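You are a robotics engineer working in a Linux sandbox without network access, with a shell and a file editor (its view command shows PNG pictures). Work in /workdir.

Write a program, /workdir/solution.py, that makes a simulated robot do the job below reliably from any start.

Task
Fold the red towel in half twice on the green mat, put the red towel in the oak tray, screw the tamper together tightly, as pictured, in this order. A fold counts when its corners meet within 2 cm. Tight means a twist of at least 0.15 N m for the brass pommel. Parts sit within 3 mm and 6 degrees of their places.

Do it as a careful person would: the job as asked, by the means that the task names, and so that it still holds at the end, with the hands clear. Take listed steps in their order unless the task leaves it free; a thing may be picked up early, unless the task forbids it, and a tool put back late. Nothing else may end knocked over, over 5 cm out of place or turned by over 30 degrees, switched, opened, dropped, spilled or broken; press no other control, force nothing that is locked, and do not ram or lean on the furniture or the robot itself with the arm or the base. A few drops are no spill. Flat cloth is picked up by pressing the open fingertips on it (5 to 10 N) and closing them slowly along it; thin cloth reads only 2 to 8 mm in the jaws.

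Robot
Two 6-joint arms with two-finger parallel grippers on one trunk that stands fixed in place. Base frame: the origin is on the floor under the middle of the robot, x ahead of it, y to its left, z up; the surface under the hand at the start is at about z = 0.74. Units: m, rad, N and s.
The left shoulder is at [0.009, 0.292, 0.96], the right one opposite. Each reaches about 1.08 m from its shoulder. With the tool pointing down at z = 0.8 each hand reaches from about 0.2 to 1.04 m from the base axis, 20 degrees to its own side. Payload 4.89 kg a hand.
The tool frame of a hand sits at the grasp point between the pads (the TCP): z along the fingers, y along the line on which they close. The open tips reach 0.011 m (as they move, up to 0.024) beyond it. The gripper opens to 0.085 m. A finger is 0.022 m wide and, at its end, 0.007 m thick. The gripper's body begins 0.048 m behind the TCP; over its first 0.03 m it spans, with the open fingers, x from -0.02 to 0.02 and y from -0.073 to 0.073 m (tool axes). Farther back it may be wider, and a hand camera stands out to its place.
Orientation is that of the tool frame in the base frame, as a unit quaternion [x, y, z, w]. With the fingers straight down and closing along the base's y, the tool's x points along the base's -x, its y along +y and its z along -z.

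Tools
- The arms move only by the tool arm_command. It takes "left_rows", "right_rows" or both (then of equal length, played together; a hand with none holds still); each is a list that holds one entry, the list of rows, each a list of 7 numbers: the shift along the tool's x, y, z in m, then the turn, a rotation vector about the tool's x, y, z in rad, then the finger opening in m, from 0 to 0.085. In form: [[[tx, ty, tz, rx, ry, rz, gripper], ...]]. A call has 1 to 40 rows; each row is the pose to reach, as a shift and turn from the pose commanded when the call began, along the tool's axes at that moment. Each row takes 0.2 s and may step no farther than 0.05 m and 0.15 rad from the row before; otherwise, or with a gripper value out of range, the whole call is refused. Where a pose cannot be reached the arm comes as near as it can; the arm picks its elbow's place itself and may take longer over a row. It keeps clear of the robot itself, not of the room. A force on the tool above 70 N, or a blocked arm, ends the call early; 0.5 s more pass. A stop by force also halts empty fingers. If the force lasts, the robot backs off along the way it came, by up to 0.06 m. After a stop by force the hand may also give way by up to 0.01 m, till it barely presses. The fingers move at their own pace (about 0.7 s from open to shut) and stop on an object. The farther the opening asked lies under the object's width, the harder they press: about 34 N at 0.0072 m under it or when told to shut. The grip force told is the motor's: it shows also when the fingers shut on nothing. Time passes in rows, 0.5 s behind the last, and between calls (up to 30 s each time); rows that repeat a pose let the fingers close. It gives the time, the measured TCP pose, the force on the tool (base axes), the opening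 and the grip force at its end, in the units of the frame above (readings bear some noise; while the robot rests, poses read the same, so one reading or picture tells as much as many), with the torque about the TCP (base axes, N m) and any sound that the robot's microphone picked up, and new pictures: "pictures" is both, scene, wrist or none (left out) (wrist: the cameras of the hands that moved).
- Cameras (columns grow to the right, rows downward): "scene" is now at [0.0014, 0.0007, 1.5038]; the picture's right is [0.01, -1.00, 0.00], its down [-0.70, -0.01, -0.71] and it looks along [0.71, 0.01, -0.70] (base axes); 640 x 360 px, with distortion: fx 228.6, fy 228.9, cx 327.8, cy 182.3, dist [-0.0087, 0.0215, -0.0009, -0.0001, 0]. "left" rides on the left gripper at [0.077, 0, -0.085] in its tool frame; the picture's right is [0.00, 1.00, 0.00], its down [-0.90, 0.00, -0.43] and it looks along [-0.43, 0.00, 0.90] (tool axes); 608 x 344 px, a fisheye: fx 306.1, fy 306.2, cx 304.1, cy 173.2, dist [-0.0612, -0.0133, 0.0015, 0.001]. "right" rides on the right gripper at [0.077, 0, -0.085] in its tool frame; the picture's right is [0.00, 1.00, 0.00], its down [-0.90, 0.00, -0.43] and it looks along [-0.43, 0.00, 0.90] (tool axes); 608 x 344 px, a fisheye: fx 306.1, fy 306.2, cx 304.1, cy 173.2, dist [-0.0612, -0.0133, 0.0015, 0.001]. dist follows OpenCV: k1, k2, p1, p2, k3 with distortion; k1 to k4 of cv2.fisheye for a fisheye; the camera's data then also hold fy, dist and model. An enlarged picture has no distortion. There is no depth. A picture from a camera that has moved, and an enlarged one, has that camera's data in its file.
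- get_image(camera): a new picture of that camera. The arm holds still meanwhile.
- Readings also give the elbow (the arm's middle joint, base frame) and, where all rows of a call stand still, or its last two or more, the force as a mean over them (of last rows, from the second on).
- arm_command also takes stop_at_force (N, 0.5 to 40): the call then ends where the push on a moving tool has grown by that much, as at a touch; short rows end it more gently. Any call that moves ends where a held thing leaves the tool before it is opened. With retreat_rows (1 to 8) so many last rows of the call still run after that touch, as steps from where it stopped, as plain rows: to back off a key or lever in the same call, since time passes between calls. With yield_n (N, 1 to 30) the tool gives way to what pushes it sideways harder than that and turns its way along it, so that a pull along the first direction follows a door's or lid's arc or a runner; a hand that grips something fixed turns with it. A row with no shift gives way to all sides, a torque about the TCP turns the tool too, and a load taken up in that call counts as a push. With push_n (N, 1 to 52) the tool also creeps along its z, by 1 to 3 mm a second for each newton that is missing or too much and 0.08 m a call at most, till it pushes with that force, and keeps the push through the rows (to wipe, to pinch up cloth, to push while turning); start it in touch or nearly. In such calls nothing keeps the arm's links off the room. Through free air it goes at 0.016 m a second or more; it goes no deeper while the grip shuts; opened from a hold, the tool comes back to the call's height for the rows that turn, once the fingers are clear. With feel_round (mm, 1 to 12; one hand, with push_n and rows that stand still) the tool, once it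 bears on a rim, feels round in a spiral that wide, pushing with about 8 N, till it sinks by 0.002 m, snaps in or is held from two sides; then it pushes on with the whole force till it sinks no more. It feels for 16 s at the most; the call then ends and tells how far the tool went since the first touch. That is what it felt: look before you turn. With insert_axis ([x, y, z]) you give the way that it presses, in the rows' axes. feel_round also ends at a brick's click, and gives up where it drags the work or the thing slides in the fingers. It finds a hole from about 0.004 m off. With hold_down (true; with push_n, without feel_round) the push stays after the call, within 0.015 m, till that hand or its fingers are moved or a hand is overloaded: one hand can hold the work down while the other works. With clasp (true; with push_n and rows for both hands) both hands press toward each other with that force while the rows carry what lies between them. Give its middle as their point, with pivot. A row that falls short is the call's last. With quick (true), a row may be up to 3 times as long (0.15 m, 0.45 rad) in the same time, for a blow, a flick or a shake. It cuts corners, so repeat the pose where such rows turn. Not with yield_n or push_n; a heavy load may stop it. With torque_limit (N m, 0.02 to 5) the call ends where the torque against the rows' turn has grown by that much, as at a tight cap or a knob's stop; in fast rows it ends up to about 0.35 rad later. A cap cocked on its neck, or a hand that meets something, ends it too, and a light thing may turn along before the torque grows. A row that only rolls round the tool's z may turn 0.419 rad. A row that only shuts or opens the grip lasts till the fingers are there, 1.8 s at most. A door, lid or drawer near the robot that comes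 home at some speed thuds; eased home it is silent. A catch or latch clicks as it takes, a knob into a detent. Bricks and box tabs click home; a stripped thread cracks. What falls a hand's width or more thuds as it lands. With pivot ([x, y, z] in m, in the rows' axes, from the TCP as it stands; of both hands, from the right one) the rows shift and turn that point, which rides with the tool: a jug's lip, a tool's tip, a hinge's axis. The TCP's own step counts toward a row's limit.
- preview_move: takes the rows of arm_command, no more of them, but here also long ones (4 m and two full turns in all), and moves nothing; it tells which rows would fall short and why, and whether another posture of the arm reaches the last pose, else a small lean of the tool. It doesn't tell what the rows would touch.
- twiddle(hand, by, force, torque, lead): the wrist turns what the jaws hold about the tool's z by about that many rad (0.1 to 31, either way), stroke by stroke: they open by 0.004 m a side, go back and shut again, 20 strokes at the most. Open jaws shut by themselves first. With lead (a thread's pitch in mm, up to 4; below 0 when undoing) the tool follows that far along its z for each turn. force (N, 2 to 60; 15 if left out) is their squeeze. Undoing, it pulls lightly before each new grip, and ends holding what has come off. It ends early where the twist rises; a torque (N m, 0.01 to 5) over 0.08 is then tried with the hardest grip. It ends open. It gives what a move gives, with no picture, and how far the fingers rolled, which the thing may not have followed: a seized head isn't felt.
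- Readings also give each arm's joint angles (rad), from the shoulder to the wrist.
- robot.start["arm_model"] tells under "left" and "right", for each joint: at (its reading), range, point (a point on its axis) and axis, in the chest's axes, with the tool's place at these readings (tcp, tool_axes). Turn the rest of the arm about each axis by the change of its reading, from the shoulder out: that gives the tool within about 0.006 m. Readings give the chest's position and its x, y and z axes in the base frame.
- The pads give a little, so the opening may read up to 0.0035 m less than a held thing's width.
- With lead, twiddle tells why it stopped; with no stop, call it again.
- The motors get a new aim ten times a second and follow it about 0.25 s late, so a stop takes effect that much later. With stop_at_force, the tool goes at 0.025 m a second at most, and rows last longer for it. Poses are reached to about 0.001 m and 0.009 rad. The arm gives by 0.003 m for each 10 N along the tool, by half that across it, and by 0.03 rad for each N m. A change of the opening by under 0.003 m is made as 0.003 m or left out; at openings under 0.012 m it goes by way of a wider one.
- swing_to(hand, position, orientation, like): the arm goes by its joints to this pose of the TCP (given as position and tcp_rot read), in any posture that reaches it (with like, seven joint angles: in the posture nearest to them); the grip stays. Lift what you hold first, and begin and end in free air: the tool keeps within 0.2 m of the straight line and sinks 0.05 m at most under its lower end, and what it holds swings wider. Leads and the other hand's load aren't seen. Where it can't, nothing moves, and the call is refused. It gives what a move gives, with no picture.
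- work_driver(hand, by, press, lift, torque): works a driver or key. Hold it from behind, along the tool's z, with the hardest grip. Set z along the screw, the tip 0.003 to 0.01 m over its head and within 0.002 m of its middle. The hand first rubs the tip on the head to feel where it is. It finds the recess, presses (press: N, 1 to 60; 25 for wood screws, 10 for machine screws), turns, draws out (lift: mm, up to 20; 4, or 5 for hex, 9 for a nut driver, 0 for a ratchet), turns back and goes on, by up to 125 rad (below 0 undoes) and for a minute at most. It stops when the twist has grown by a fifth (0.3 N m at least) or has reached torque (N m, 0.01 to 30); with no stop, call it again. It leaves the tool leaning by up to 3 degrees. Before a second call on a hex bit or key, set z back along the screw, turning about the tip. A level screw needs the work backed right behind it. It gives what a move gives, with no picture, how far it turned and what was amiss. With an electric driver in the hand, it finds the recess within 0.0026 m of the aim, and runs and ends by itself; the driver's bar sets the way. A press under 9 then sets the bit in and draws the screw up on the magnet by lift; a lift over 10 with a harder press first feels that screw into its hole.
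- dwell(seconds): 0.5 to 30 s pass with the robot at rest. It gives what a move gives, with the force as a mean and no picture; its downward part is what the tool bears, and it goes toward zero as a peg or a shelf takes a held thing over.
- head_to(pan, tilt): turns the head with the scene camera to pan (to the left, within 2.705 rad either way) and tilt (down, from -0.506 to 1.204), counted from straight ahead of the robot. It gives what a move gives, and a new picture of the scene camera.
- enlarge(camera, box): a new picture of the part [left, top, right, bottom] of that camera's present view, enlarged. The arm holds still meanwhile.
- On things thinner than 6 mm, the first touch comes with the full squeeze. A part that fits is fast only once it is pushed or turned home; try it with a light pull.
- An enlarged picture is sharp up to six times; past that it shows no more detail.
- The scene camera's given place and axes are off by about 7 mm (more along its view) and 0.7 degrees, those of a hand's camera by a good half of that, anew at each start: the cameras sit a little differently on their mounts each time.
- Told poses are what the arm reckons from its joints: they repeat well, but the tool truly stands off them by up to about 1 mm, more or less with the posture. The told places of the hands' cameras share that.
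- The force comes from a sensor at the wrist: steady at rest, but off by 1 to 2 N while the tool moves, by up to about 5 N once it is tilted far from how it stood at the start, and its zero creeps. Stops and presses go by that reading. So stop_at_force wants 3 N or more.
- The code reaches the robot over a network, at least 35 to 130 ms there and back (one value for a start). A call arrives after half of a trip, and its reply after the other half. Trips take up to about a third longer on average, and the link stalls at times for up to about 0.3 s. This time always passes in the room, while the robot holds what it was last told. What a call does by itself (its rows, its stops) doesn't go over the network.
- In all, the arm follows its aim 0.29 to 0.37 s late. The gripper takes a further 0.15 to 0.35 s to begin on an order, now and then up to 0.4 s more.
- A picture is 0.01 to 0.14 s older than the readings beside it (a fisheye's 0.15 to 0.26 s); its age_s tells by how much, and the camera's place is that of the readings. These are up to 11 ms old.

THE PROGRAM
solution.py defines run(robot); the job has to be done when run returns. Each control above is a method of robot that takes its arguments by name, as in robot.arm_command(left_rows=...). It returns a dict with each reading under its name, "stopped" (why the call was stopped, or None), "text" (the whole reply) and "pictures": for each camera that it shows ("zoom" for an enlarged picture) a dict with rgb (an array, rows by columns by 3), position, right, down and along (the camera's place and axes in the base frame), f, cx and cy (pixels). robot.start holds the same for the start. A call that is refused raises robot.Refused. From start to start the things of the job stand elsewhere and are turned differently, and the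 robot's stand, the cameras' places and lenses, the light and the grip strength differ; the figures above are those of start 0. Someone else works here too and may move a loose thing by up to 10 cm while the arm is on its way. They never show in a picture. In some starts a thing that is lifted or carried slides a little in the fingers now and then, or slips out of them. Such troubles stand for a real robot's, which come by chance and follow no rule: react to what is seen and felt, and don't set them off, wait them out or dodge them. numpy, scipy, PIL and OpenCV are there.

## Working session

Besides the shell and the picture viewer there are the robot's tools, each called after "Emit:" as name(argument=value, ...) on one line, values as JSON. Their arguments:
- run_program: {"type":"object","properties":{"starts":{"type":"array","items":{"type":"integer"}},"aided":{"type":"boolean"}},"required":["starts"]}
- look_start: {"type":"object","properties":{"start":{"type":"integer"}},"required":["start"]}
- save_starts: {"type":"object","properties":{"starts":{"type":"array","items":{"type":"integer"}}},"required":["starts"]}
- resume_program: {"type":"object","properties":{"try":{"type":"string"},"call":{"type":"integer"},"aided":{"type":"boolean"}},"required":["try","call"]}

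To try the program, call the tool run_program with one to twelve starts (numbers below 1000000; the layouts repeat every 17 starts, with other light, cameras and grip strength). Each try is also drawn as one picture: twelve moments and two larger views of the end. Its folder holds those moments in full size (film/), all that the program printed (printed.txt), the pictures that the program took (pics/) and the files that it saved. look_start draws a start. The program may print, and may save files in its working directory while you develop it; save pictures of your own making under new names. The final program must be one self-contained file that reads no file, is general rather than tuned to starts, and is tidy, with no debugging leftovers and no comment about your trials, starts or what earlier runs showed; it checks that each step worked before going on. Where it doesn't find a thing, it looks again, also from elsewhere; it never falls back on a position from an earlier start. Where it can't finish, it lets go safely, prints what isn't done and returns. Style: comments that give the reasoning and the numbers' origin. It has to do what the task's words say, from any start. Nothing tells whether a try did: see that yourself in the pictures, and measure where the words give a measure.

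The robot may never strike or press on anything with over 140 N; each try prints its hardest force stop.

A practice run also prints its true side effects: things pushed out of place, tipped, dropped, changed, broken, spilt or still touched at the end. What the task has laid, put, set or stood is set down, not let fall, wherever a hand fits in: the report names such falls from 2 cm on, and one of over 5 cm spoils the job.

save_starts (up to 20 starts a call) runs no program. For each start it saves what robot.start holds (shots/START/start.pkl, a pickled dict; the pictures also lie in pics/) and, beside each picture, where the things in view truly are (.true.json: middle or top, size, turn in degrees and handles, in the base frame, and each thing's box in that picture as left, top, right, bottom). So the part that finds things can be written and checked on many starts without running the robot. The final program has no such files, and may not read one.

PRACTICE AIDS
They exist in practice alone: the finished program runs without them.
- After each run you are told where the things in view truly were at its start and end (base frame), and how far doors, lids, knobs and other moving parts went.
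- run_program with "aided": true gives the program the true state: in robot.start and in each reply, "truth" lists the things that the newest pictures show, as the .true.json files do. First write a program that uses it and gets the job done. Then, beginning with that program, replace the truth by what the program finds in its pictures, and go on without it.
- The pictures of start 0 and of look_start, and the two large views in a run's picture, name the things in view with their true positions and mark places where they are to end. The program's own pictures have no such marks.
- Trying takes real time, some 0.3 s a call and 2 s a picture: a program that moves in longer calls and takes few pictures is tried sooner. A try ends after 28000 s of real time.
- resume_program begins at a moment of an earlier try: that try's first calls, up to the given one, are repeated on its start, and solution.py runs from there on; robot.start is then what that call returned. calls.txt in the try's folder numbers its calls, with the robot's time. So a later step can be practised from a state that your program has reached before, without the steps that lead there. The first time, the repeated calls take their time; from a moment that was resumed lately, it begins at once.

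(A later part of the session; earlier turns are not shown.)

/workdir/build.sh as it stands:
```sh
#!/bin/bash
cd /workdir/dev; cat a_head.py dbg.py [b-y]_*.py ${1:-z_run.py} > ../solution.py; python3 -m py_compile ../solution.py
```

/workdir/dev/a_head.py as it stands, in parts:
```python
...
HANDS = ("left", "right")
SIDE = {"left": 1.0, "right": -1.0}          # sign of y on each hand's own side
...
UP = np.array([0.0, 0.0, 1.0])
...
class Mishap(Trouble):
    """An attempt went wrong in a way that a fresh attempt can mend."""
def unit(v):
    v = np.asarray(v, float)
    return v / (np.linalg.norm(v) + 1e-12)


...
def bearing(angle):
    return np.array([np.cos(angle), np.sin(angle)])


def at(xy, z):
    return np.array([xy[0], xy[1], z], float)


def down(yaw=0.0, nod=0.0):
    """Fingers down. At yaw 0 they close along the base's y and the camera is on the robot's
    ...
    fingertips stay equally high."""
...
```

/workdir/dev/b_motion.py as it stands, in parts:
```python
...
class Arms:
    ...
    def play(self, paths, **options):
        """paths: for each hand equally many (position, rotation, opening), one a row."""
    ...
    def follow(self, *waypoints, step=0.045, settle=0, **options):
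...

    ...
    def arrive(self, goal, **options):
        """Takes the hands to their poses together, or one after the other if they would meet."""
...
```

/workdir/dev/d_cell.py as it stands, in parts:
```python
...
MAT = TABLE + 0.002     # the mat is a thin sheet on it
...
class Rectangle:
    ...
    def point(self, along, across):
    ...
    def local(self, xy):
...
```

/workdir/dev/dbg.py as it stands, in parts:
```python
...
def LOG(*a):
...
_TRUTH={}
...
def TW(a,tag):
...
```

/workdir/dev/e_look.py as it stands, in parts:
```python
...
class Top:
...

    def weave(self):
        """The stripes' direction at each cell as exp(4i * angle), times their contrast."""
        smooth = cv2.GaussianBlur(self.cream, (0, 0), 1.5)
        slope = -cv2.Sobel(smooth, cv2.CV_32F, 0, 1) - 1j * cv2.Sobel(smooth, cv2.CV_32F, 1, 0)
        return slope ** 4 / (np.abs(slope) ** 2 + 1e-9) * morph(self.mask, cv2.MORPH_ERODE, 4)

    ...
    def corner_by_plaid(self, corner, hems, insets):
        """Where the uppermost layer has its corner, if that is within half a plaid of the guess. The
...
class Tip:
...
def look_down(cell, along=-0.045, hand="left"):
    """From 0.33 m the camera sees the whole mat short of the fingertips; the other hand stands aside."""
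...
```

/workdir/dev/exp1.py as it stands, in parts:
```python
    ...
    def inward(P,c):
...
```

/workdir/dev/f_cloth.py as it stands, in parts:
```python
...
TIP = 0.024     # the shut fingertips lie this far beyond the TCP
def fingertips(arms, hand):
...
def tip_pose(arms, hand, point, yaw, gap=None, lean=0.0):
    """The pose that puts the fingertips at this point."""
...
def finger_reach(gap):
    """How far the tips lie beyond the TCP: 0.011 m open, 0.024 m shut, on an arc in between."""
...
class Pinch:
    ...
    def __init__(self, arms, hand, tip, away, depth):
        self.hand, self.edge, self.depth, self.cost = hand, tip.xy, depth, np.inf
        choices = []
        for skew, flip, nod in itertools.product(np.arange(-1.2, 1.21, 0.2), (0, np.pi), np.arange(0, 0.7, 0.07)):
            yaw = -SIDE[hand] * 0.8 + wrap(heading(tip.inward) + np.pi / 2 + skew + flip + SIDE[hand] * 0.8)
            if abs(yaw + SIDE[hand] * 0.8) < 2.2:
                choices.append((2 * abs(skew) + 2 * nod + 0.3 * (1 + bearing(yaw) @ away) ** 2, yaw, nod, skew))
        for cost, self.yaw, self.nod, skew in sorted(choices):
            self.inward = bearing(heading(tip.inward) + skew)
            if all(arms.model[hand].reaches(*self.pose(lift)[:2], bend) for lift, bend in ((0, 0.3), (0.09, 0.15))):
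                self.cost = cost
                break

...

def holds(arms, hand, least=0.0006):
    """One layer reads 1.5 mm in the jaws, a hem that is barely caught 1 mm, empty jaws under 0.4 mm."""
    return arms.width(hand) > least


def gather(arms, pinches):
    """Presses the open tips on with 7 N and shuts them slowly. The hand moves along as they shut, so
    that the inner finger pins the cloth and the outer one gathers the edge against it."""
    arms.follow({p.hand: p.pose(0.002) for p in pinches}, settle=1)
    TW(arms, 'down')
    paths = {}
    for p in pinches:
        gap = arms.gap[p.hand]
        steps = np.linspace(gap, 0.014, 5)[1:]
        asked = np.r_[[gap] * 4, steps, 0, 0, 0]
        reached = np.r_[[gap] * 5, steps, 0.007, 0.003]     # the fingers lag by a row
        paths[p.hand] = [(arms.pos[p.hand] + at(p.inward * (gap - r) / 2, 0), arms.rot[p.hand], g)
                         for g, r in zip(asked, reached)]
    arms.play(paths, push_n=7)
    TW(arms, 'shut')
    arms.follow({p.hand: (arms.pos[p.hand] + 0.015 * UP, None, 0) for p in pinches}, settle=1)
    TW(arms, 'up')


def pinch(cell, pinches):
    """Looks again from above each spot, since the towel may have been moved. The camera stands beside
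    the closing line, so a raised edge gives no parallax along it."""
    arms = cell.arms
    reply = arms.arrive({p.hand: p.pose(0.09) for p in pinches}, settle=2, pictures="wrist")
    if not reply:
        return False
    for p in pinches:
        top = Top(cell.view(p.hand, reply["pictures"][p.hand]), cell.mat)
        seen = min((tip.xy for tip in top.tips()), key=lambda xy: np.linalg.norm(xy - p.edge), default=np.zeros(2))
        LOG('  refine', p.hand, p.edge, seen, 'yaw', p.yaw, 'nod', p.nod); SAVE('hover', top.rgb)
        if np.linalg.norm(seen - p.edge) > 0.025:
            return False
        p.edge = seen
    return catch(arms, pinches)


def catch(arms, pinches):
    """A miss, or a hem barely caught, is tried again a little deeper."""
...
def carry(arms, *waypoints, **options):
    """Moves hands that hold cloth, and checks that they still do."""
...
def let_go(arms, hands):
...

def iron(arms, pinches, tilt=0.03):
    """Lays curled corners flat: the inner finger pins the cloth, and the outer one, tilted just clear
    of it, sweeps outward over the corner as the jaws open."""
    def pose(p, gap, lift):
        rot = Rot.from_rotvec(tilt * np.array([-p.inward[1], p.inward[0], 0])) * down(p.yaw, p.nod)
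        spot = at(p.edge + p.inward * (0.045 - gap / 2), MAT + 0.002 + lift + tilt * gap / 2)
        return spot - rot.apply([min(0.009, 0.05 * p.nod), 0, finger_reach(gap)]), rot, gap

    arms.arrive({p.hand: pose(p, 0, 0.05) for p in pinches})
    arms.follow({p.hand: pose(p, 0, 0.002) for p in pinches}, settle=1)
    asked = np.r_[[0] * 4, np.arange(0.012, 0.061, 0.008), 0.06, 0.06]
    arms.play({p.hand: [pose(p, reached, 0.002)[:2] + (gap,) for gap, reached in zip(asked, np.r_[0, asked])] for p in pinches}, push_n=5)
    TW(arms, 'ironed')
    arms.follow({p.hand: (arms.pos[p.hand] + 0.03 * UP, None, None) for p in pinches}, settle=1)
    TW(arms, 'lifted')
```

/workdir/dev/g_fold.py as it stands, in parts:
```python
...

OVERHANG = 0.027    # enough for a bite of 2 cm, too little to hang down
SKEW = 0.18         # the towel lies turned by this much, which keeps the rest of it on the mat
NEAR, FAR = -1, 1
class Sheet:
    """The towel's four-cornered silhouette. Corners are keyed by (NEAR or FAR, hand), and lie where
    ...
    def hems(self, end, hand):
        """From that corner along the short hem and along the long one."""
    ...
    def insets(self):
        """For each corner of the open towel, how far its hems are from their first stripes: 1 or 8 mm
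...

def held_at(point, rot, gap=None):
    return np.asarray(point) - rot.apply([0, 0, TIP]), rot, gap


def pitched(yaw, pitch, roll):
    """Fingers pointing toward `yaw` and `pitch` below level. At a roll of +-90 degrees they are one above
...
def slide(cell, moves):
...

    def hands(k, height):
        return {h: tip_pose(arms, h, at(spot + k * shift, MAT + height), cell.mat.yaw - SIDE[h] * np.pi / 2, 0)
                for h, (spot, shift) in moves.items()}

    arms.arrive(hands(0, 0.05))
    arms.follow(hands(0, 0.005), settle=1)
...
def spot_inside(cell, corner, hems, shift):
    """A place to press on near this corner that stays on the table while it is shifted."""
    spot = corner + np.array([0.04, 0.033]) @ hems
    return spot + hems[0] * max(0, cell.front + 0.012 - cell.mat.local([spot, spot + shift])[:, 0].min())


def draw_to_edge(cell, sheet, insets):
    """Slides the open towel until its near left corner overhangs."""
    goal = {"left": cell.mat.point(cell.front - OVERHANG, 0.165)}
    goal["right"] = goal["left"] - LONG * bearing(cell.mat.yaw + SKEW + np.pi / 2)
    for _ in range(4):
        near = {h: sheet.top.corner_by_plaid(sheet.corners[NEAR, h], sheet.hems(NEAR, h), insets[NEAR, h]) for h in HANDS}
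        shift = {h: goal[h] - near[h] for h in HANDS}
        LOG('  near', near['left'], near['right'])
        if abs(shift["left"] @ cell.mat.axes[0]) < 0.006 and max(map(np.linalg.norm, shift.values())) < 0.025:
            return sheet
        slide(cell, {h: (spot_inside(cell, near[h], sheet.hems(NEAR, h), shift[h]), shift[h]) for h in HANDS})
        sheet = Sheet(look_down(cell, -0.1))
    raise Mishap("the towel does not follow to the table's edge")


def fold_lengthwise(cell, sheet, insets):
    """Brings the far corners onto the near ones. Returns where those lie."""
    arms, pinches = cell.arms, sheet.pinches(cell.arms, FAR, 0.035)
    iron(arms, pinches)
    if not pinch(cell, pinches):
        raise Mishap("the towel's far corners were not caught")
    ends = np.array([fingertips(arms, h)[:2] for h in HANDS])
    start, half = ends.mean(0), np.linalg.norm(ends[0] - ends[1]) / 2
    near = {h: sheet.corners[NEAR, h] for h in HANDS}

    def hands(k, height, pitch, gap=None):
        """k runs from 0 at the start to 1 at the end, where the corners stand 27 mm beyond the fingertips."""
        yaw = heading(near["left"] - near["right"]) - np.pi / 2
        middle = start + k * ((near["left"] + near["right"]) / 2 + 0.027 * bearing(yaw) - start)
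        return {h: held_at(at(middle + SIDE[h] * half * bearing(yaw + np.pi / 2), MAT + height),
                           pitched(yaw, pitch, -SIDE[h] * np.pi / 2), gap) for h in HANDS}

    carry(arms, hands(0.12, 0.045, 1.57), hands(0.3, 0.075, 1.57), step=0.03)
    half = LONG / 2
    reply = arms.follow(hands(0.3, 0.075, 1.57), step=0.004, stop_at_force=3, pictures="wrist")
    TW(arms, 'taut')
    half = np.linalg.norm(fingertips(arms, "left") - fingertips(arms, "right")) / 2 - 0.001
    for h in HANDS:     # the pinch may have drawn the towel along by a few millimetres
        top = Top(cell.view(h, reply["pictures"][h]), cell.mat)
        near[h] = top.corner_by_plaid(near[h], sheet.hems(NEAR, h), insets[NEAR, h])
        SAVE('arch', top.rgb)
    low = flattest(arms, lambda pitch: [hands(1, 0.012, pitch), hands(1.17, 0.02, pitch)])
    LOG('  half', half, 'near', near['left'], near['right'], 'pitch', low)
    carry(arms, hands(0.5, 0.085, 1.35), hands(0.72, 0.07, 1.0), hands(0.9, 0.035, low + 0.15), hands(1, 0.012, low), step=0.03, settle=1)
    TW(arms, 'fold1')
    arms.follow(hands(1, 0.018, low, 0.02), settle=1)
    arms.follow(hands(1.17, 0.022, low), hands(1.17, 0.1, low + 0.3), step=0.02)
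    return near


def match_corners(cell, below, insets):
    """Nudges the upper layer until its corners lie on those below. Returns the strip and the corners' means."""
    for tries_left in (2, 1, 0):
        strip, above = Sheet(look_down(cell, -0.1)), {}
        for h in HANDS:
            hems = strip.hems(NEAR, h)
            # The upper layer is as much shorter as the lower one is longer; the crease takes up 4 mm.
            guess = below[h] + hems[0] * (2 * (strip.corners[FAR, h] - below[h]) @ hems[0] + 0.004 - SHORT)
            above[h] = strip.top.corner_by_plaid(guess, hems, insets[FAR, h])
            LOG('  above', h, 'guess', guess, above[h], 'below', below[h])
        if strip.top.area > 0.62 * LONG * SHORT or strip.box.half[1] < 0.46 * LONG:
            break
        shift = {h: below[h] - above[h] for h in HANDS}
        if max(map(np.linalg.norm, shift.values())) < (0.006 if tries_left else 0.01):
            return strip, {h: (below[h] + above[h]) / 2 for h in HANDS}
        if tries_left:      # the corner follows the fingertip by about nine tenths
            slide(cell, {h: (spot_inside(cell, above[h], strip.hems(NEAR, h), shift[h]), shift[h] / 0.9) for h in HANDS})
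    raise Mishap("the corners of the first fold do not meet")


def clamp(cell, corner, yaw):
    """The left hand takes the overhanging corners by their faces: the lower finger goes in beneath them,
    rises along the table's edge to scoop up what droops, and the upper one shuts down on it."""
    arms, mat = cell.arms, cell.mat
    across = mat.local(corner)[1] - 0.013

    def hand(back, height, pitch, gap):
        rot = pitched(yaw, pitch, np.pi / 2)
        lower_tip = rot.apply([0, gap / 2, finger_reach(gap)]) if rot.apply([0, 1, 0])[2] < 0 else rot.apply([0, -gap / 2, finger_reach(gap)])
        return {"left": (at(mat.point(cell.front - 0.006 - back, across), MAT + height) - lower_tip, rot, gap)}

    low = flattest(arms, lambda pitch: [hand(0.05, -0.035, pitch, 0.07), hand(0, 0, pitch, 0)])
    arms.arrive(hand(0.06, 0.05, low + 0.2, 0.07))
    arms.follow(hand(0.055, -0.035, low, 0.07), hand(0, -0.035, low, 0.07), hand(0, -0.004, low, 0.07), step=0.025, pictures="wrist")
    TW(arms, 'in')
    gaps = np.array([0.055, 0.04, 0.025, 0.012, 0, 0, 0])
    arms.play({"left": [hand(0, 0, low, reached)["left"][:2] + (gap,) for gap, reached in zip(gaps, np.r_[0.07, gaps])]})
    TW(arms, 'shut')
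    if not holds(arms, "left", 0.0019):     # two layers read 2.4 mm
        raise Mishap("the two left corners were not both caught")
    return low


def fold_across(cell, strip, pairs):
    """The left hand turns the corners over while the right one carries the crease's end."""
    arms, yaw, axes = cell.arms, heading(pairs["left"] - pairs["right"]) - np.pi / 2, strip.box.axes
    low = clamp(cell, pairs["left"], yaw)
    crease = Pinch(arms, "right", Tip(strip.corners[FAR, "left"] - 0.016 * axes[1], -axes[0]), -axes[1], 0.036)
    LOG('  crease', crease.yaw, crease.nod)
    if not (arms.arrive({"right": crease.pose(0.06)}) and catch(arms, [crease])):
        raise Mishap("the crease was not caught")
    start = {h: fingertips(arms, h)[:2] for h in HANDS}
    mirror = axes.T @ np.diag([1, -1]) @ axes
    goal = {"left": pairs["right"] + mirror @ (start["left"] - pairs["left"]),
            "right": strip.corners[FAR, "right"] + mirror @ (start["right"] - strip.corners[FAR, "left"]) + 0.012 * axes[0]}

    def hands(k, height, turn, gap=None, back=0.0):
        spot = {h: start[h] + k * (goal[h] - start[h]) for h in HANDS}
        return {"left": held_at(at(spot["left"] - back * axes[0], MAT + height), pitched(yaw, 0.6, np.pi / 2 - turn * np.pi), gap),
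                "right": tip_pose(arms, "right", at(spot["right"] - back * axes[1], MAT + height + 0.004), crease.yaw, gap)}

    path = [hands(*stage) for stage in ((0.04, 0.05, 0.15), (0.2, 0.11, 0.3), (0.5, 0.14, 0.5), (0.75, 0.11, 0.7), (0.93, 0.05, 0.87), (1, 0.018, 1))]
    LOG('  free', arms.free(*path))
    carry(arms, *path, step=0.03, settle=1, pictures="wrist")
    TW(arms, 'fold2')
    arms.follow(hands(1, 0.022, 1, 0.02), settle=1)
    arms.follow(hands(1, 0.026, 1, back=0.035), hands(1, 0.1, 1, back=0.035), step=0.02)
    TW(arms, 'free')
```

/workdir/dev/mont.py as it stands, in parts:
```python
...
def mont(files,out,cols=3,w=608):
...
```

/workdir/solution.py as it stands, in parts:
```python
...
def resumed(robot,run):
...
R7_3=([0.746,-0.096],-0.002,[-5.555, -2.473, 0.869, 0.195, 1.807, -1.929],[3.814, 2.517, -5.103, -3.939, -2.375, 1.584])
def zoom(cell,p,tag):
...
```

View /tmp/m.png

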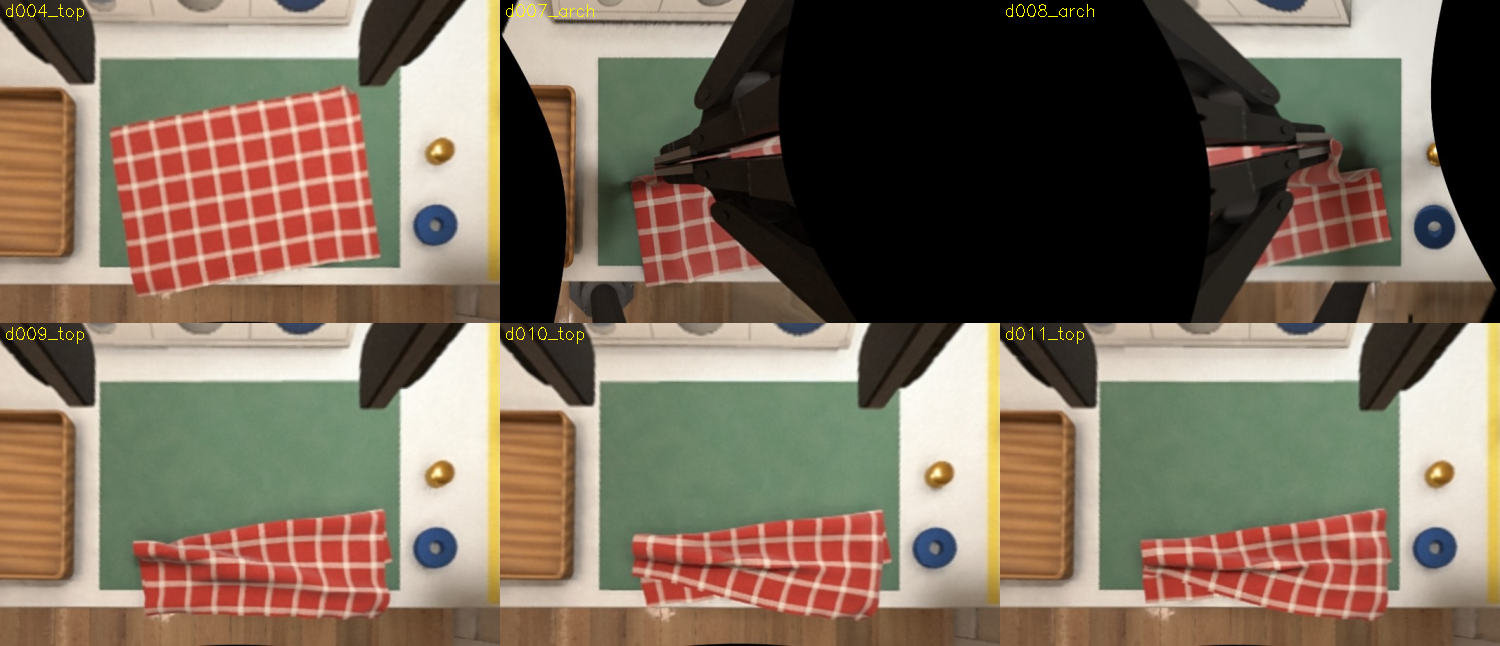

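```bash
cd /workdir/dev; python3 - <<'E'
s=open('f_cloth.py').read()
i=s.index("def iron(")
s=s[:i]+'''def iron(arms, pinches):
    """Lays curled corners flat: the inner finger pins the cloth, and the outer one, tilted 3 mm clear
    of it, sweeps outward over the corner as the jaws open."""
    def pose(p, gap, lift):
        rot = Rot.from_rotvec(0.003 / (gap + 0.007) * np.array([-p.inward[1], p.inward[0], 0])) * down(p.yaw, p.nod)
        spot = at(p.edge + p.inward * (0.045 - gap / 2), MAT + 0.003 + lift)
        return spot - rot.apply([min(0.009, 0.05 * p.nod), 0, finger_reach(gap)]), rot, gap

    asked = np.r_[[0.013] * 4, np.arange(0.019, 0.056, 0.006), 0.055, 0.055]
    if arms.arrive({p.hand: pose(p, asked[0], 0.05) for p in pinches}):
        arms.follow({p.hand: pose(p, asked[0], 0.002) for p in pinches}, settle=1)
        arms.play({p.hand: [pose(p, reached, 0.002)[:2] + (gap,) for gap, reached in zip(asked, np.r_[asked[0], asked])]
                   for p in pinches}, push_n=5)
        arms.follow({p.hand: (arms.pos[p.hand] + 0.04 * UP, None, None) for p in pinches})
        TW(arms, 'ironed')
'''
open('f_cloth.py','w').write(s)
s=open('e_look.py').read()
s=s.replace('''    def weave(self):''','''    def tip_near(self, xy):
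        """The outline's corner within 3 cm of this place, or None."""
        tips = [tip.xy for tip in self.tips() if np.linalg.norm(tip.xy - xy) < 0.03]
        return min(tips, key=lambda seen: np.linalg.norm(seen - xy), default=None)

    def weave(self):''')
open('e_look.py','w').write(s)
s=open('f_cloth.py').read()
s=s.replace('''        seen = min((tip.xy for tip in top.tips()), key=lambda xy: np.linalg.norm(xy - p.edge), default=np.zeros(2))
''','''        seen = top.tip_near(p.edge)
''').replace("if np.linalg.norm(seen - p.edge) > 0.025:","if seen is None:")
open('f_cloth.py','w').write(s)
s=open('g_fold.py').read()
s=s.replace('''def held_at(point, rot, gap=None):
    return np.asarray(point) - rot.apply([0, 0, TIP]), rot, gap
''','''def on_lower_tip(point, rot, gap):
    """The pose that puts the tip of the lower finger, on its inner face, at this point."""
    return point - rot.apply([-np.sign(rot.apply([0, 1, 0])[2]) * gap / 2, 0, 0][::-1][:0] + [0, -np.sign(rot.apply([0, 1, 0])[2]) * gap / 2, finger_reach(gap)]), rot, gap
''').replace("[-np.sign(rot.apply([0, 1, 0])[2]) * gap / 2, 0, 0][::-1][:0] + ","")
s=s.replace('''    def hands(k, height):
        return {h: tip_pose(arms, h, at(spot + k * shift, MAT + height), cell.mat.yaw - SIDE[h] * np.pi / 2, 0)
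                for h, (spot, shift) in moves.items()}
''','''    def hands(k, height):
        """The cloth stays behind the fingertip by 3 mm and a tenth of the way."""
        return {h: tip_pose(arms, h, at(spot + k * (1.1 * shift + min(0.003, np.linalg.norm(shift)) * unit(shift)), MAT + height),
                            cell.mat.yaw - SIDE[h] * np.pi / 2, 0) for h, (spot, shift) in moves.items()}
''')
s=s.replace("cell.front + 0.012 - cell.mat.local([spot, spot + shift])","cell.front + 0.012 - cell.mat.local([spot, spot + 1.1 * shift])")
s=s.replace("      # the corner follows the fingertip by about nine tenths","").replace("shift[h] / 0.9)","shift[h])")
s=s.replace('''def draw_to_edge(''','''def smooth_corners(cell, sheet):
    """A corner that has been pinched stays curled, which would spoil the fold by up to 2 cm."""
    curled = [[p for p in sheet.pinches(cell.arms, end, 0.04) if sheet.blunt[end, p.hand] > 0.0045] for end in (NEAR, FAR)]
    for pinches in filter(None, curled):
        iron(cell.arms, pinches)
    return Sheet(look_down(cell, -0.07)) if any(curled) else sheet


def draw_to_edge(''')
s=s.replace('''FAR, 0.035)
    iron(arms, pinches)
''','''FAR, 0.033)
''')
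s=s.replace("def hands(k, height, pitch, gap=None):","def hands(k, height, pitch, gap=0):").replace("{h: held_at(at(middle + SIDE[h] * half * bearing(yaw + np.pi / 2), MAT + height),\n                           pitched","{h: on_lower_tip(at(middle + SIDE[h] * half * bearing(yaw + np.pi / 2), MAT + height),\n                                pitched")
s=s.replace('''        near[h] = top.corner_by_plaid(near[h], sheet.hems(NEAR, h), insets[NEAR, h])
''','''        tip = top.tip_near(near[h])
        if tip is None:
            raise Mishap("the towel has moved")
        near[h] = top.corner_by_plaid(tip, sheet.hems(NEAR, h), insets[NEAR, h])
''')
s=s.replace('''    arms.follow(hands(1, 0.018, low, 0.02), settle=1)
    arms.follow(hands(1.17, 0.022, low), hands(1.17, 0.1, low + 0.3), step=0.02)
''','''    arms.follow(hands(1, 0.012, low, 0.045), step=0.012, settle=2)      # wide, since the cloth springs open and would wedge
    TW(arms, 'open')
    arms.follow(hands(1.2, 0.016, low, 0.045), hands(1.2, 0.09, low + 0.3, 0.045), step=0.02)
''')
s=s.replace('''        rot = pitched(yaw, pitch, np.pi / 2)
        lower_tip = rot.apply([0, gap / 2, finger_reach(gap)]) if rot.apply([0, 1, 0])[2] < 0 else rot.apply([0, -gap / 2, finger_reach(gap)])
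        return {"left": (at(mat.point(cell.front - 0.006 - back, across), MAT + height) - lower_tip, rot, gap)}
''','''        return {"left": on_lower_tip(at(mat.point(cell.front - 0.006 - back, across), MAT + height), pitched(yaw, pitch, np.pi / 2), gap)}
''')
s=s.replace('''    gaps = np.array([0.055, 0.04, 0.025, 0.012, 0, 0, 0])
    arms.play({"left": [hand(0, 0, low, reached)["left"][:2] + (gap,) for gap, reached in zip(gaps, np.r_[0.07, gaps])]})
''','''    arms.follow(hand(0, 0, low, 0), step=0.009, settle=2)
''')
s=s.replace("def hands(k, height, turn, gap=None, back=0.0):","def hands(k, height, turn, gap=0, back=0.0):").replace('{"left": held_at(at(spot','{"left": on_lower_tip(at(spot')
s=s.replace('''    arms.follow(hands(1, 0.022, 1, 0.02), settle=1)
    arms.follow(hands(1, 0.026, 1, back=0.035), hands(1, 0.1, 1, back=0.035), step=0.02)
''','''    arms.follow(hands(1, 0.016, 1, 0.04), step=0.012, settle=2)
    TW(arms, 'open')
    arms.follow(hands(1, 0.02, 1, 0.04, 0.035), hands(1, 0.1, 1, 0.04, 0.035), step=0.02)
''').replace("(1, 0.018, 1))]","(1, 0.016, 1))]")
open('g_fold.py','w').write(s)
E
grep -n "def on_lower_tip" -A3 g_fold.py
cat > exp4.txt <<'E'
def run(robot):
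    cell=resumed(robot,R7_3); arms=cell.arms
    sheet=smooth_corners(cell,Sheet(look_down(cell,-0.08))); insets=sheet.insets(); LOG(*insets.values())
    sheet=draw_to_edge(cell,sheet,insets)
    below=fold_lengthwise(cell,sheet,insets)
    strip,pairs=match_corners(cell,below,insets)
    zoom(cell,at(strip.box.centre,MAT),'z')
    fold_across(cell,strip,pairs)
    packet=Sheet(look_down(cell,-0.1))
    zoom(cell,at(packet.box.centre,MAT),'z')
E
cat > show.sh <<'E'
#!/bin/bash
# show.sh run [cols width patterns...]
cd /workdir/runs/$1*/ || exit; cut -c1-210 log.txt | grep -v '^box\|\] down\|\] up'; tail -3 printed.txt
rm -f /tmp/m.png; c=${2:-4}; w=${3:-400}; shift; shift; shift
python3 /workdir/dev/mont.py /tmp/m.png $c $w $(ls ${@:-d*top.jpg d*z.jpg} 2>/dev/null)
E
chmod +x show.sh; cat x_common.txt exp4.txt > zz.txt; cd ..; ./build.sh zz.txt
```

```text
48:def on_lower_tip(point, rot, gap):
49-    """The pose that puts the tip of the lower finger, on its inner face, at this point."""
50-    return point - rot.apply([0, -np.sign(rot.apply([0, 1, 0])[2]) * gap / 2, finger_reach(gap)]), rot, gap
51-
```

Emit:
resume_program(try="runs/007_start3", call=28, aided=true)

```text
start 3: the program crashed; ended at 151 s after 56 calls; force stops 0; side effects: none; picture: runs/037_start3/film.png
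truly, at the start (base frame, m): red towel middle [0.783, -0.088, 0.763], its own corners [[0.728, -0.098, 0.743], [0.813, -0.185, 0.749], [0.817, -0.104, 0.795], [0.804, 0.027, 0.743]], 25% lying open; green mat top [0.745, -0.095, 0.742], turned -90.0 degrees; towel tray top [0.723, 0.239, 0.746], turned -91.0 degrees; tamping disc middle [1.057, -0.33, 0.777], turned -48.0 degrees; blue levelling collar middle [0.655, -0.357, 0.745], turned 100.0 degrees; walnut tamper grip middle [0.827, -0.474, 0.758], turned -178.0 degrees; brass pommel middle [0.758, -0.362, 0.749], turned -57.0 degrees; new seal middle [0.675, -0.503, 0.745], turned -90.0 degrees; brass crown disc middle [0.655, -0.581, 0.745], turned -90.0 degrees; knurled nut middle [0.655, -0.653, 0.748], turned -90.0 degrees; cracked seal middle [0.76, -0.503, 0.745], turned -90.0 degrees; oak tray middle [0.723, 0.239, 0.754], turned -91.0 degrees; yellow tray middle [0.72, -0.76, 0.751], turned -90.0 degrees
truly, at the end (base frame, m): red towel middle [0.649, -0.1, 0.745], its own corners [[0.597, 0.035, 0.756], [0.643, -0.254, 0.744], [0.596, -0.283, 0.743], [0.557, 0.071, 0.736]], 55% lying open; green mat top [0.745, -0.095, 0.742], turned -90.0 degrees; towel tray top [0.723, 0.239, 0.746], turned -91.0 degrees; tamping disc middle [1.057, -0.33, 0.777], turned -48.0 degrees; blue levelling collar middle [0.655, -0.357, 0.745], turned 100.0 degrees; walnut tamper grip middle [0.827, -0.474, 0.758], turned -178.0 degrees; brass pommel middle [0.758, -0.362, 0.749], turned -57.0 degrees; new seal middle [0.675, -0.503, 0.745], turned -90.0 degrees; cracked seal middle [0.76, -0.503, 0.745], turned -90.0 degrees; brass crown disc middle [0.655, -0.581, 0.745], turned -90.0 degrees; knurled nut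 middle [0.655, -0.653, 0.748], turned -90.0 degrees; yellow tray middle [0.72, -0.76, 0.751], turned -90.0 degrees; leaflet middle [1.009, -0.67, 0.873], turned -90.0 degrees
Traceback (most recent call last):
  File "solution.py", line 1068, in run
    strip,pairs=match_corners(cell,below,insets)
                ~~~~~~~~~~~~~^^^^^^^^^^^^^^^^^^^
  File "solution.py", line 993, in match_corners
    raise Mishap("the corners of the first fold do not meet")
<run_path>.Mishap: the corners of the first fold do not meet
```

```bash
/workdir/dev/show.sh 037
```

```text
[68s/3] look [[0.857, 0.084, 0.757], [0.862, -0.245, 0.754], [0.636, -0.275, 0.743], [0.617, 0.081, 0.743]] 0.97 | [0.666, -0.075, 1.048] 84.8 [0.685, -0.386, 0.938] 39.6  
  sheet [0.255, 0.361] 0.048 [0.619, 0.079] 0 [0.637, -0.278] 2 [0.87, 0.092] 4 [0.88, -0.263] 2
[76s/15] ironed [[0.863, 0.091, 0.747], [0.862, -0.245, 0.754], [0.636, -0.274, 0.743], [0.618, 0.081, 0.743]] 0.98 | [0.858, 0.08, 0.779] 54.7 [0.685, -0.386, 0.938] 39.6  
[79s/19] look [[0.863, 0.091, 0.747], [0.862, -0.245, 0.754], [0.636, -0.274, 0.743], [0.618, 0.081, 0.743]] 0.98 | [0.676, -0.076, 1.048] 85.2 [0.685, -0.386, 0.938] 39.6  
  sheet [0.252, 0.364] 0.034 [0.621, 0.08] 0 [0.637, -0.277] 2 [0.869, 0.093] 2 [0.881, -0.263] 12
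[0.001, 0.022] [0.001, 0.018] [0.008, 0.022] [0.008, 0.018]
  near [0.621, 0.08] [0.637, -0.276]
[88s/32] slid [[0.773, 0.108, 0.749], [0.832, -0.225, 0.755], [0.61, -0.283, 0.743], [0.548, 0.061, 0.713]] 0.99 | [0.579, 0.038, 0.741] 0.0 [0.641, -0.248, 0.744] 0.0  
[92s/37] look [[0.773, 0.108, 0.749], [0.832, -0.225, 0.755], [0.608, -0.285, 0.743], [0.55, 0.061, 0.712]] 0.99 | [0.647, -0.077, 1.046] 85.2 [0.686, -0.386, 0.938] 39.9  
  sheet [0.251, 0.361] 0.194 [0.556, 0.061] 4 [0.604, -0.288] 6 [0.777, 0.112] 1 [0.854, -0.241] 11
  near [0.571, 0.068] [0.608, -0.287]
[99s/47] slid [[0.743, 0.118, 0.749], [0.828, -0.21, 0.754], [0.608, -0.279, 0.743], [0.554, 0.051, 0.688]] 0.96 | [0.583, 0.046, 0.741] 0.0 [0.639, -0.24, 0.744] 0.0  
[104s/55] look [[0.743, 0.118, 0.749], [0.828, -0.21, 0.755], [0.607, -0.281, 0.743], [0.566, 0.05, 0.683]] 0.95 | [0.646, -0.076, 1.047] 85.2 [0.686, -0.386, 0.937] 39.9  
  sheet [0.25, 0.363] 0.253 [0.565, 0.055] 1 [0.603, -0.284] 6 [0.747, 0.121] 4 [0.85, -0.223] 12
  near [0.545, 0.064] [0.608, -0.284]
  refine left [0.747, 0.121] [0.748, 0.12] yaw -0.533 nod 0.0
  refine right [0.85, -0.223] [0.842, -0.223] yaw 1.038 nod 0.0
[112s/68] shut [[0.736, 0.092, 0.753], [0.818, -0.203, 0.747], [0.61, -0.285, 0.743], [0.562, 0.05, 0.686]] 0.94 | [0.733, 0.094, 0.743] 1.5 [0.817, -0.207, 0.744] 2.0  
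[117s/82] taut [[0.708, 0.08, 0.827], [0.742, -0.227, 0.821], [0.608, -0.277, 0.743], [0.554, 0.07, 0.702]] 0.72 | [0.707, 0.084, 0.818] 1.5 [0.743, -0.23, 0.818] 2.0 STOP stopped in row 4 (right hand): the for
  half 0.157 near [0.574, 0.041] [0.606, -0.28] pitch 0.45
[120s/91] fold1 [[0.591, 0.035, 0.759], [0.628, -0.27, 0.755], [0.593, -0.286, 0.743], [0.553, 0.063, 0.715]] 0.48 | [0.6, 0.04, 0.754] 1.5 [0.632, -0.273, 0.754] 2.0  
[122s/95] open [[0.594, 0.044, 0.776], [0.627, -0.263, 0.76], [0.592, -0.286, 0.743], [0.553, 0.063, 0.715]] 0.51 | [0.613, 0.042, 0.772] 44.9 [0.644, -0.272, 0.773] 44.9  
[127s/101] look [[0.574, 0.024, 0.761], [0.627, -0.263, 0.76], [0.592, -0.286, 0.743], [0.553, 0.063, 0.715]] 0.51 | [0.646, -0.075, 1.047] 84.8 [0.686, -0.386, 0.939] 39.6  
  sheet [0.122, 0.372] 0.146 [0.558, 0.062] 4 [0.599, -0.294] 6 [0.662, 0.089] 3 [0.718, -0.274] 0
  above left guess [0.52, 0.033] [0.538, 0.029] below [0.574, 0.041]
  above right guess [0.587, -0.282] [0.59, -0.285] below [0.606, -0.28]
[135s/113] slid [[0.612, 0.035, 0.774], [0.653, -0.261, 0.746], [0.598, -0.286, 0.743], [0.554, 0.061, 0.715]] 0.53 | [0.624, 0.017, 0.743] 0.0 [0.644, -0.24, 0.744] 0.0  
[139s/127] look [[0.583, 0.028, 0.755], [0.646, -0.258, 0.751], [0.598, -0.286, 0.743], [0.555, 0.061, 0.714]] 0.54 | [0.647, -0.077, 1.048] 85.2 [0.687, -0.386, 0.937] 39.9  
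  sheet [0.134, 0.373] 0.142 [0.559, 0.063] 6 [0.603, -0.287] 1 [0.671, 0.088] 2 [0.729, -0.272] 1
  above left guess [0.537, 0.035] [0.544, 0.025] below [0.574, 0.041]
  above right guess [0.609, -0.279] [0.616, -0.284] below [0.606, -0.28]
[146s/138] slid [[0.602, 0.033, 0.754], [0.646, -0.254, 0.743], [0.596, -0.283, 0.743], [0.557, 0.07, 0.737]] 0.54 | [0.623, 0.015, 0.743] 0.0 [0.638, -0.241, 0.745] 0.0  
[150s/144] look [[0.597, 0.035, 0.756], [0.643, -0.254, 0.744], [0.596, -0.283, 0.743], [0.557, 0.071, 0.736]] 0.55 | [0.647, -0.077, 1.048] 85.2 [0.686, -0.386, 0.938] 39.9  
  sheet [0.133, 0.37] 0.102 [0.564, 0.071] 0 [0.603, -0.285] 0 [0.691, 0.086] 2 [0.728, -0.272] 1
  above left guess [0.574, 0.041] [0.557, 0.031] below [0.574, 0.041]
  above right guess [0.608, -0.279] [0.609, -0.28] below [0.606, -0.28]
  File "solution.py", line 993, in match_corners
    raise Mishap("the corners of the first fold do not meet")
<run_path>.Mishap: the corners of the first fold do not meet
```

View /tmp/m.png

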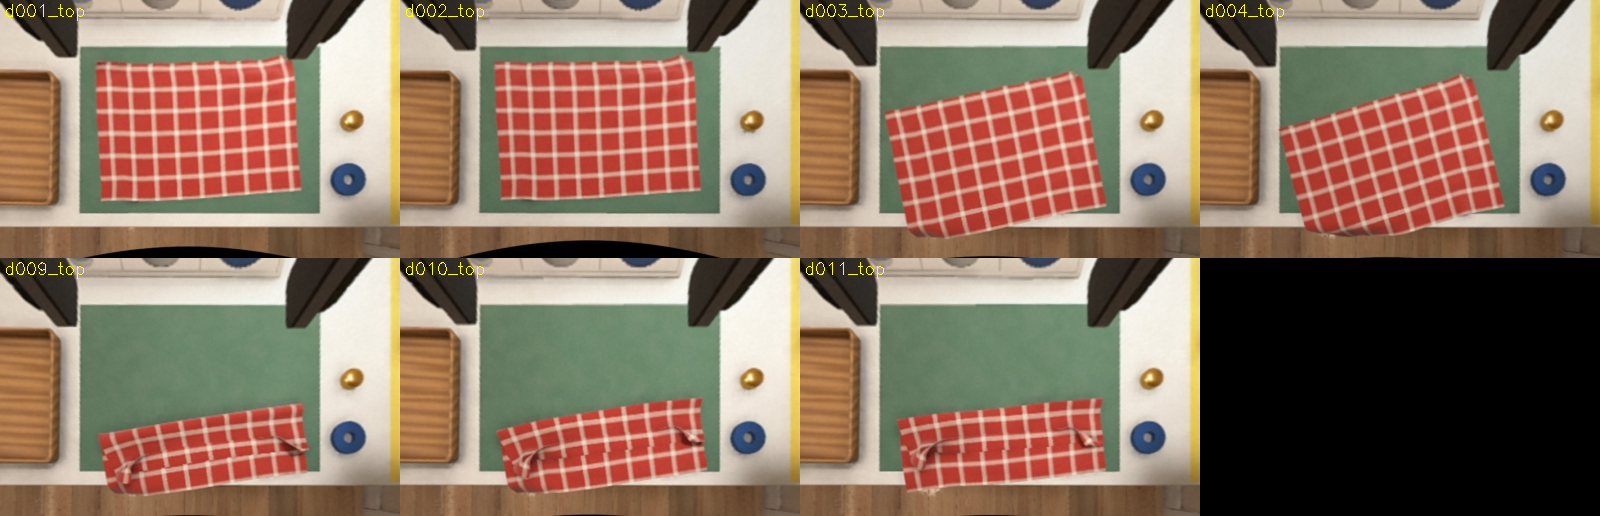

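```bash
cd /workdir/dev; cp g_fold.py old/g_fold_L3.py; python3 - <<'E'
s=open('f_cloth.py').read()
s=s.replace("self.hand, self.edge, self.depth, self.cost = hand, tip.xy, depth, np.inf","self.hand, self.edge, self.depth, self.cost, self.pins = hand, tip.xy, depth, np.inf, 1")
s=s.replace("at(p.inward * (gap - r) / 2, 0)","at(p.pins * p.inward * (gap - r) / 2, 0)")
s=s.replace('''def holds(arms''','''class Ridge(Pinch):
    """Both fingers on the cloth, shutting evenly on a ridge that rises at the tip."""

    def __init__(self, *args):
        super().__init__(*args)
        self.pins = 0

    def pose(self, lift=0.0):
        rot, gap = down(self.yaw, self.nod), self.depth
        return at(self.edge, MAT + 0.002 + lift) - rot.apply([min(0.009, 0.05 * self.nod), 0, finger_reach(gap)]), rot, gap


def holds(arms''')
open('f_cloth.py','w').write(s)
s=open('g_fold.py').read()
i=s.index("def draw_to_edge"); j=s.index("def match_corners")
s=s[:i]+'''def fold_lengthwise(cell, sheet):
    """Lifts the towel by the middles of its short hems, so that its halves hang together, and draws
    them over the table's edge onto the mat."""
    arms, mat, axes = cell.arms, cell.mat, sheet.box.axes
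    ridges = [Ridge(arms, h, Tip((sheet.corners[NEAR, h] + sheet.corners[FAR, h]) / 2 - SIDE[h] * 0.009 * axes[1], axes[0]),
                    SIDE[h] * axes[1], 0.04) for h in HANDS]
    arms.arrive({p.hand: p.pose(0.06) for p in ridges})
    if not catch(arms, ridges):
        raise Mishap("the towel's hems were not caught")
    ends = mat.local([fingertips(arms, h) for h in HANDS])
    half = np.linalg.norm(ends[0] - ends[1]) / 2

    def hands(along, height, skew, across=0.012):
        """`along` is the left hand's."""
        spots = {"left": [along, across + half], "right": [along + 2 * half * np.sin(skew), across + half - 2 * half * np.cos(skew)]}
        return {h: tip_pose(arms, h, at(mat.point(*spots[h]), MAT + height), mat.yaw + skew - SIDE[h] * np.pi / 2) for h in HANDS}

    carry(arms, hands(ends[0, 0], 0.07, sheet.box.yaw - mat.yaw, ends[0, 1] - half), hands(ends[:, 0].mean(), 0.15, 0), step=0.03)
    TW(arms, 'lifted')
    half += 0.008
    arms.follow(hands(ends[:, 0].mean(), 0.15, 0), step=0.004, stop_at_force=3)
    half = np.linalg.norm(fingertips(arms, "left") - fingertips(arms, "right")) / 2 - 0.001
    TW(arms, 'taut')
    end = cell.front - OVERHANG + 0.105
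    carry(arms, hands(cell.front - 0.035, 0.15, 0), hands(cell.front - 0.035, 0.07, 0), hands(cell.front + 0.02, 0.045, 0.3 * SKEW),
          hands(end - 0.025, 0.02, 0.8 * SKEW), hands(end, 0.008, SKEW), step=0.025, settle=1, pictures="wrist")
    TW(arms, 'laid')
    let_go(arms, HANDS)


'''+s[j:]
s=s.replace("OVERHANG = 0.027","OVERHANG = 0.023")
open('g_fold.py','w').write(s)
E
cat > exp4.txt <<'E'
def run(robot):
    cell=resumed(robot,R7_3); arms=cell.arms
    sheet=smooth_corners(cell,Sheet(look_down(cell,-0.08))); insets=sheet.insets(); LOG(*insets.values())
    fold_lengthwise(cell,sheet)
    strip=Sheet(look_down(cell,-0.1))
    zoom(cell,at(strip.box.centre,MAT),'z')
    C=np.array(_TRUTH['red towel']['own_corners'])[:,:2]
    pairs={'left':(C[0]+C[3])/2,'right':(C[1]+C[2])/2}
    fold_across(cell,strip,pairs)
    packet=Sheet(look_down(cell,-0.1))
    zoom(cell,at(packet.box.centre,MAT),'z')
E
sed -i 's/sheet.blunt\[end, p.hand\] > 0.0045/sheet.blunt[end, p.hand] > 0.002 or end == FAR/' g_fold.py
cat x_common.txt exp4.txt > zz.txt; cd ..; ./build.sh zz.txt
```

```text
(no output)
```

Emit:
resume_program(try="runs/007_start3", call=28, aided=true)

```text
start 3: the program ran to its end; ended at 165 s after 57 calls; force stops 0; side effects: none; picture: runs/038_start3/film.png
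truly, at the start (base frame, m): red towel middle [0.783, -0.088, 0.763], its own corners [[0.728, -0.098, 0.743], [0.813, -0.185, 0.749], [0.817, -0.104, 0.795], [0.804, 0.027, 0.743]], 25% lying open; green mat top [0.745, -0.095, 0.742], turned -90.0 degrees; towel tray top [0.723, 0.239, 0.746], turned -91.0 degrees; tamping disc middle [1.057, -0.33, 0.777], turned -48.0 degrees; blue levelling collar middle [0.655, -0.357, 0.745], turned 100.0 degrees; walnut tamper grip middle [0.827, -0.474, 0.758], turned -178.0 degrees; brass pommel middle [0.758, -0.362, 0.749], turned -57.0 degrees; new seal middle [0.675, -0.503, 0.745], turned -90.0 degrees; brass crown disc middle [0.655, -0.581, 0.745], turned -90.0 degrees; knurled nut middle [0.655, -0.653, 0.748], turned -90.0 degrees; cracked seal middle [0.76, -0.503, 0.745], turned -90.0 degrees; oak tray middle [0.723, 0.239, 0.754], turned -91.0 degrees; yellow tray middle [0.72, -0.76, 0.751], turned -90.0 degrees
truly, at the end (base frame, m): red towel middle [0.647, -0.199, 0.748], its own corners [[0.606, -0.181, 0.75], [0.612, -0.266, 0.743], [0.614, -0.269, 0.744], [0.6, -0.212, 0.761]], 25% lying open; green mat top [0.745, -0.095, 0.742], turned -90.0 degrees; towel tray top [0.723, 0.239, 0.746], turned -91.0 degrees; tamping disc middle [1.057, -0.33, 0.777], turned -48.0 degrees; blue levelling collar middle [0.655, -0.357, 0.745], turned 100.0 degrees; walnut tamper grip middle [0.827, -0.474, 0.758], turned -178.0 degrees; brass pommel middle [0.758, -0.362, 0.749], turned -57.0 degrees; new seal middle [0.675, -0.503, 0.745], turned -90.0 degrees; cracked seal middle [0.76, -0.503, 0.745], turned -90.0 degrees; brass crown disc middle [0.655, -0.581, 0.745], turned -90.0 degrees; knurled nut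 middle [0.655, -0.653, 0.748], turned -90.0 degrees; yellow tray middle [0.72, -0.76, 0.751], turned -90.0 degrees; leaflet middle [1.009, -0.67, 0.873], turned -90.0 degrees
```

```bash
/workdir/dev/show.sh 038 3 500
```

```text
[68s/3] look [[0.857, 0.084, 0.757], [0.862, -0.245, 0.754], [0.636, -0.275, 0.743], [0.617, 0.081, 0.743]] 0.97 | [0.666, -0.075, 1.048] 84.8 [0.685, -0.386, 0.938] 39.6  
  sheet [0.255, 0.361] 0.048 [0.619, 0.079] 0 [0.637, -0.278] 2 [0.87, 0.092] 4 [0.88, -0.263] 2
[78s/15] ironed [[0.857, 0.084, 0.757], [0.862, -0.245, 0.754], [0.638, -0.275, 0.743], [0.617, 0.081, 0.743]] 0.97 | [0.666, -0.075, 1.048] 84.8 [0.647, -0.266, 0.779] 54.7  
[87s/38] ironed [[0.863, 0.092, 0.746], [0.864, -0.243, 0.753], [0.637, -0.274, 0.743], [0.619, 0.08, 0.743]] 0.98 | [0.858, 0.081, 0.778] 54.7 [0.868, -0.252, 0.779] 55.3  
[90s/45] look [[0.863, 0.092, 0.746], [0.864, -0.243, 0.753], [0.637, -0.274, 0.743], [0.619, 0.08, 0.743]] 0.98 | [0.677, -0.077, 1.049] 85.2 [0.685, -0.385, 0.939] 39.9  
  sheet [0.252, 0.363] 0.037 [0.621, 0.08] 0 [0.637, -0.275] 2 [0.868, 0.094] 2 [0.881, -0.26] 12
[0.001, 0.022] [0.001, 0.018] [0.009, 0.022] [0.009, 0.018]
[103s/65] shut [[0.85, 0.094, 0.747], [0.855, -0.249, 0.753], [0.65, -0.274, 0.743], [0.635, 0.082, 0.743]] 0.91 | [0.745, 0.078, 0.744] 2.4 [0.759, -0.259, 0.744] 4.1  
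[107s/73] lifted [[0.764, 0.093, 0.787], [0.768, -0.245, 0.796], [0.744, -0.261, 0.783], [0.757, 0.091, 0.784]] 0.11 | [0.752, 0.085, 0.893] 2.4 [0.752, -0.253, 0.892] 2.4  
[108s/76] taut [[0.762, 0.093, 0.787], [0.765, -0.245, 0.797], [0.748, -0.261, 0.783], [0.755, 0.089, 0.783]] 0.07 | [0.752, 0.09, 0.892] 2.4 [0.752, -0.257, 0.892] 2.4 STOP stopped in row 3 (right hand): the f
[114s/90] laid [[0.554, 0.077, 0.728], [0.607, -0.27, 0.743], [0.608, -0.274, 0.745], [0.548, 0.074, 0.734]] 0.48 | [0.653, 0.089, 0.751] 2.4 [0.713, -0.251, 0.75] 2.4  
[120s/100] look [[0.554, 0.077, 0.728], [0.607, -0.27, 0.743], [0.608, -0.274, 0.745], [0.548, 0.074, 0.734]] 0.52 | [0.646, -0.075, 1.048] 85.2 [0.685, -0.386, 0.939] 40.5  
  sheet [0.126, 0.365] 0.171 [0.557, 0.074] 0 [0.603, -0.278] 6 [0.669, 0.106] 5 [0.731, -0.256] 1
[126s/107] in [[0.551, 0.078, 0.742], [0.607, -0.27, 0.743], [0.608, -0.274, 0.745], [0.547, 0.075, 0.747]] 0.52 | [0.586, 0.066, 0.765] 70.0 [0.685, -0.386, 0.939] 40.5  
[128s/112] shut [[0.546, 0.076, 0.752], [0.607, -0.27, 0.743], [0.609, -0.274, 0.745], [0.543, 0.073, 0.754]] 0.52 | [0.565, 0.062, 0.745] 2.7 [0.685, -0.386, 0.939] 40.5  
  crease 1.742 0.0
[136s/134] shut [[0.546, 0.076, 0.752], [0.607, -0.27, 0.743], [0.609, -0.274, 0.745], [0.543, 0.073, 0.754]] 0.52 | [0.565, 0.062, 0.744] 2.7 [0.64, 0.084, 0.745] 0.0  
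[143s/152] shut [[0.546, 0.076, 0.752], [0.608, -0.27, 0.743], [0.609, -0.274, 0.745], [0.543, 0.073, 0.754]] 0.51 | [0.565, 0.062, 0.744] 2.7 [0.635, 0.083, 0.745] 0.0  
[150s/172] shut [[0.546, 0.076, 0.752], [0.612, -0.266, 0.743], [0.614, -0.269, 0.745], [0.543, 0.073, 0.754]] 0.49 | [0.564, 0.062, 0.745] 2.7 [0.633, 0.083, 0.745] 2.7  
  free True
[158s/195] fold2 [[0.609, -0.276, 0.77], [0.612, -0.266, 0.743], [0.614, -0.269, 0.744], [0.604, -0.266, 0.772]] 0.23 | [0.621, -0.253, 0.76] 2.7 [0.692, -0.246, 0.761] 2.4  
[159s/199] open [[0.613, -0.252, 0.797], [0.612, -0.266, 0.743], [0.614, -0.269, 0.744], [0.598, -0.245, 0.786]] 0.24 | [0.623, -0.254, 0.771] 39.9 [0.704, -0.244, 0.764] 40.5  
[161s/203] free [[0.606, -0.181, 0.75], [0.612, -0.266, 0.743], [0.614, -0.269, 0.744], [0.6, -0.212, 0.761]] 0.25 | [0.594, -0.258, 0.858] 39.9 [0.705, -0.28, 0.846] 40.5  
[165s/206] look [[0.606, -0.181, 0.75], [0.612, -0.266, 0.743], [0.614, -0.269, 0.744], [0.6, -0.212, 0.761]] 0.25 | [0.646, -0.076, 1.048] 84.8 [0.686, -0.386, 0.939] 40.5  
  sheet [0.147, 0.171] 0.124 [0.581, -0.126] 4 [0.598, -0.273] 2 [0.704, -0.112] 0 [0.725, -0.267] 18
```

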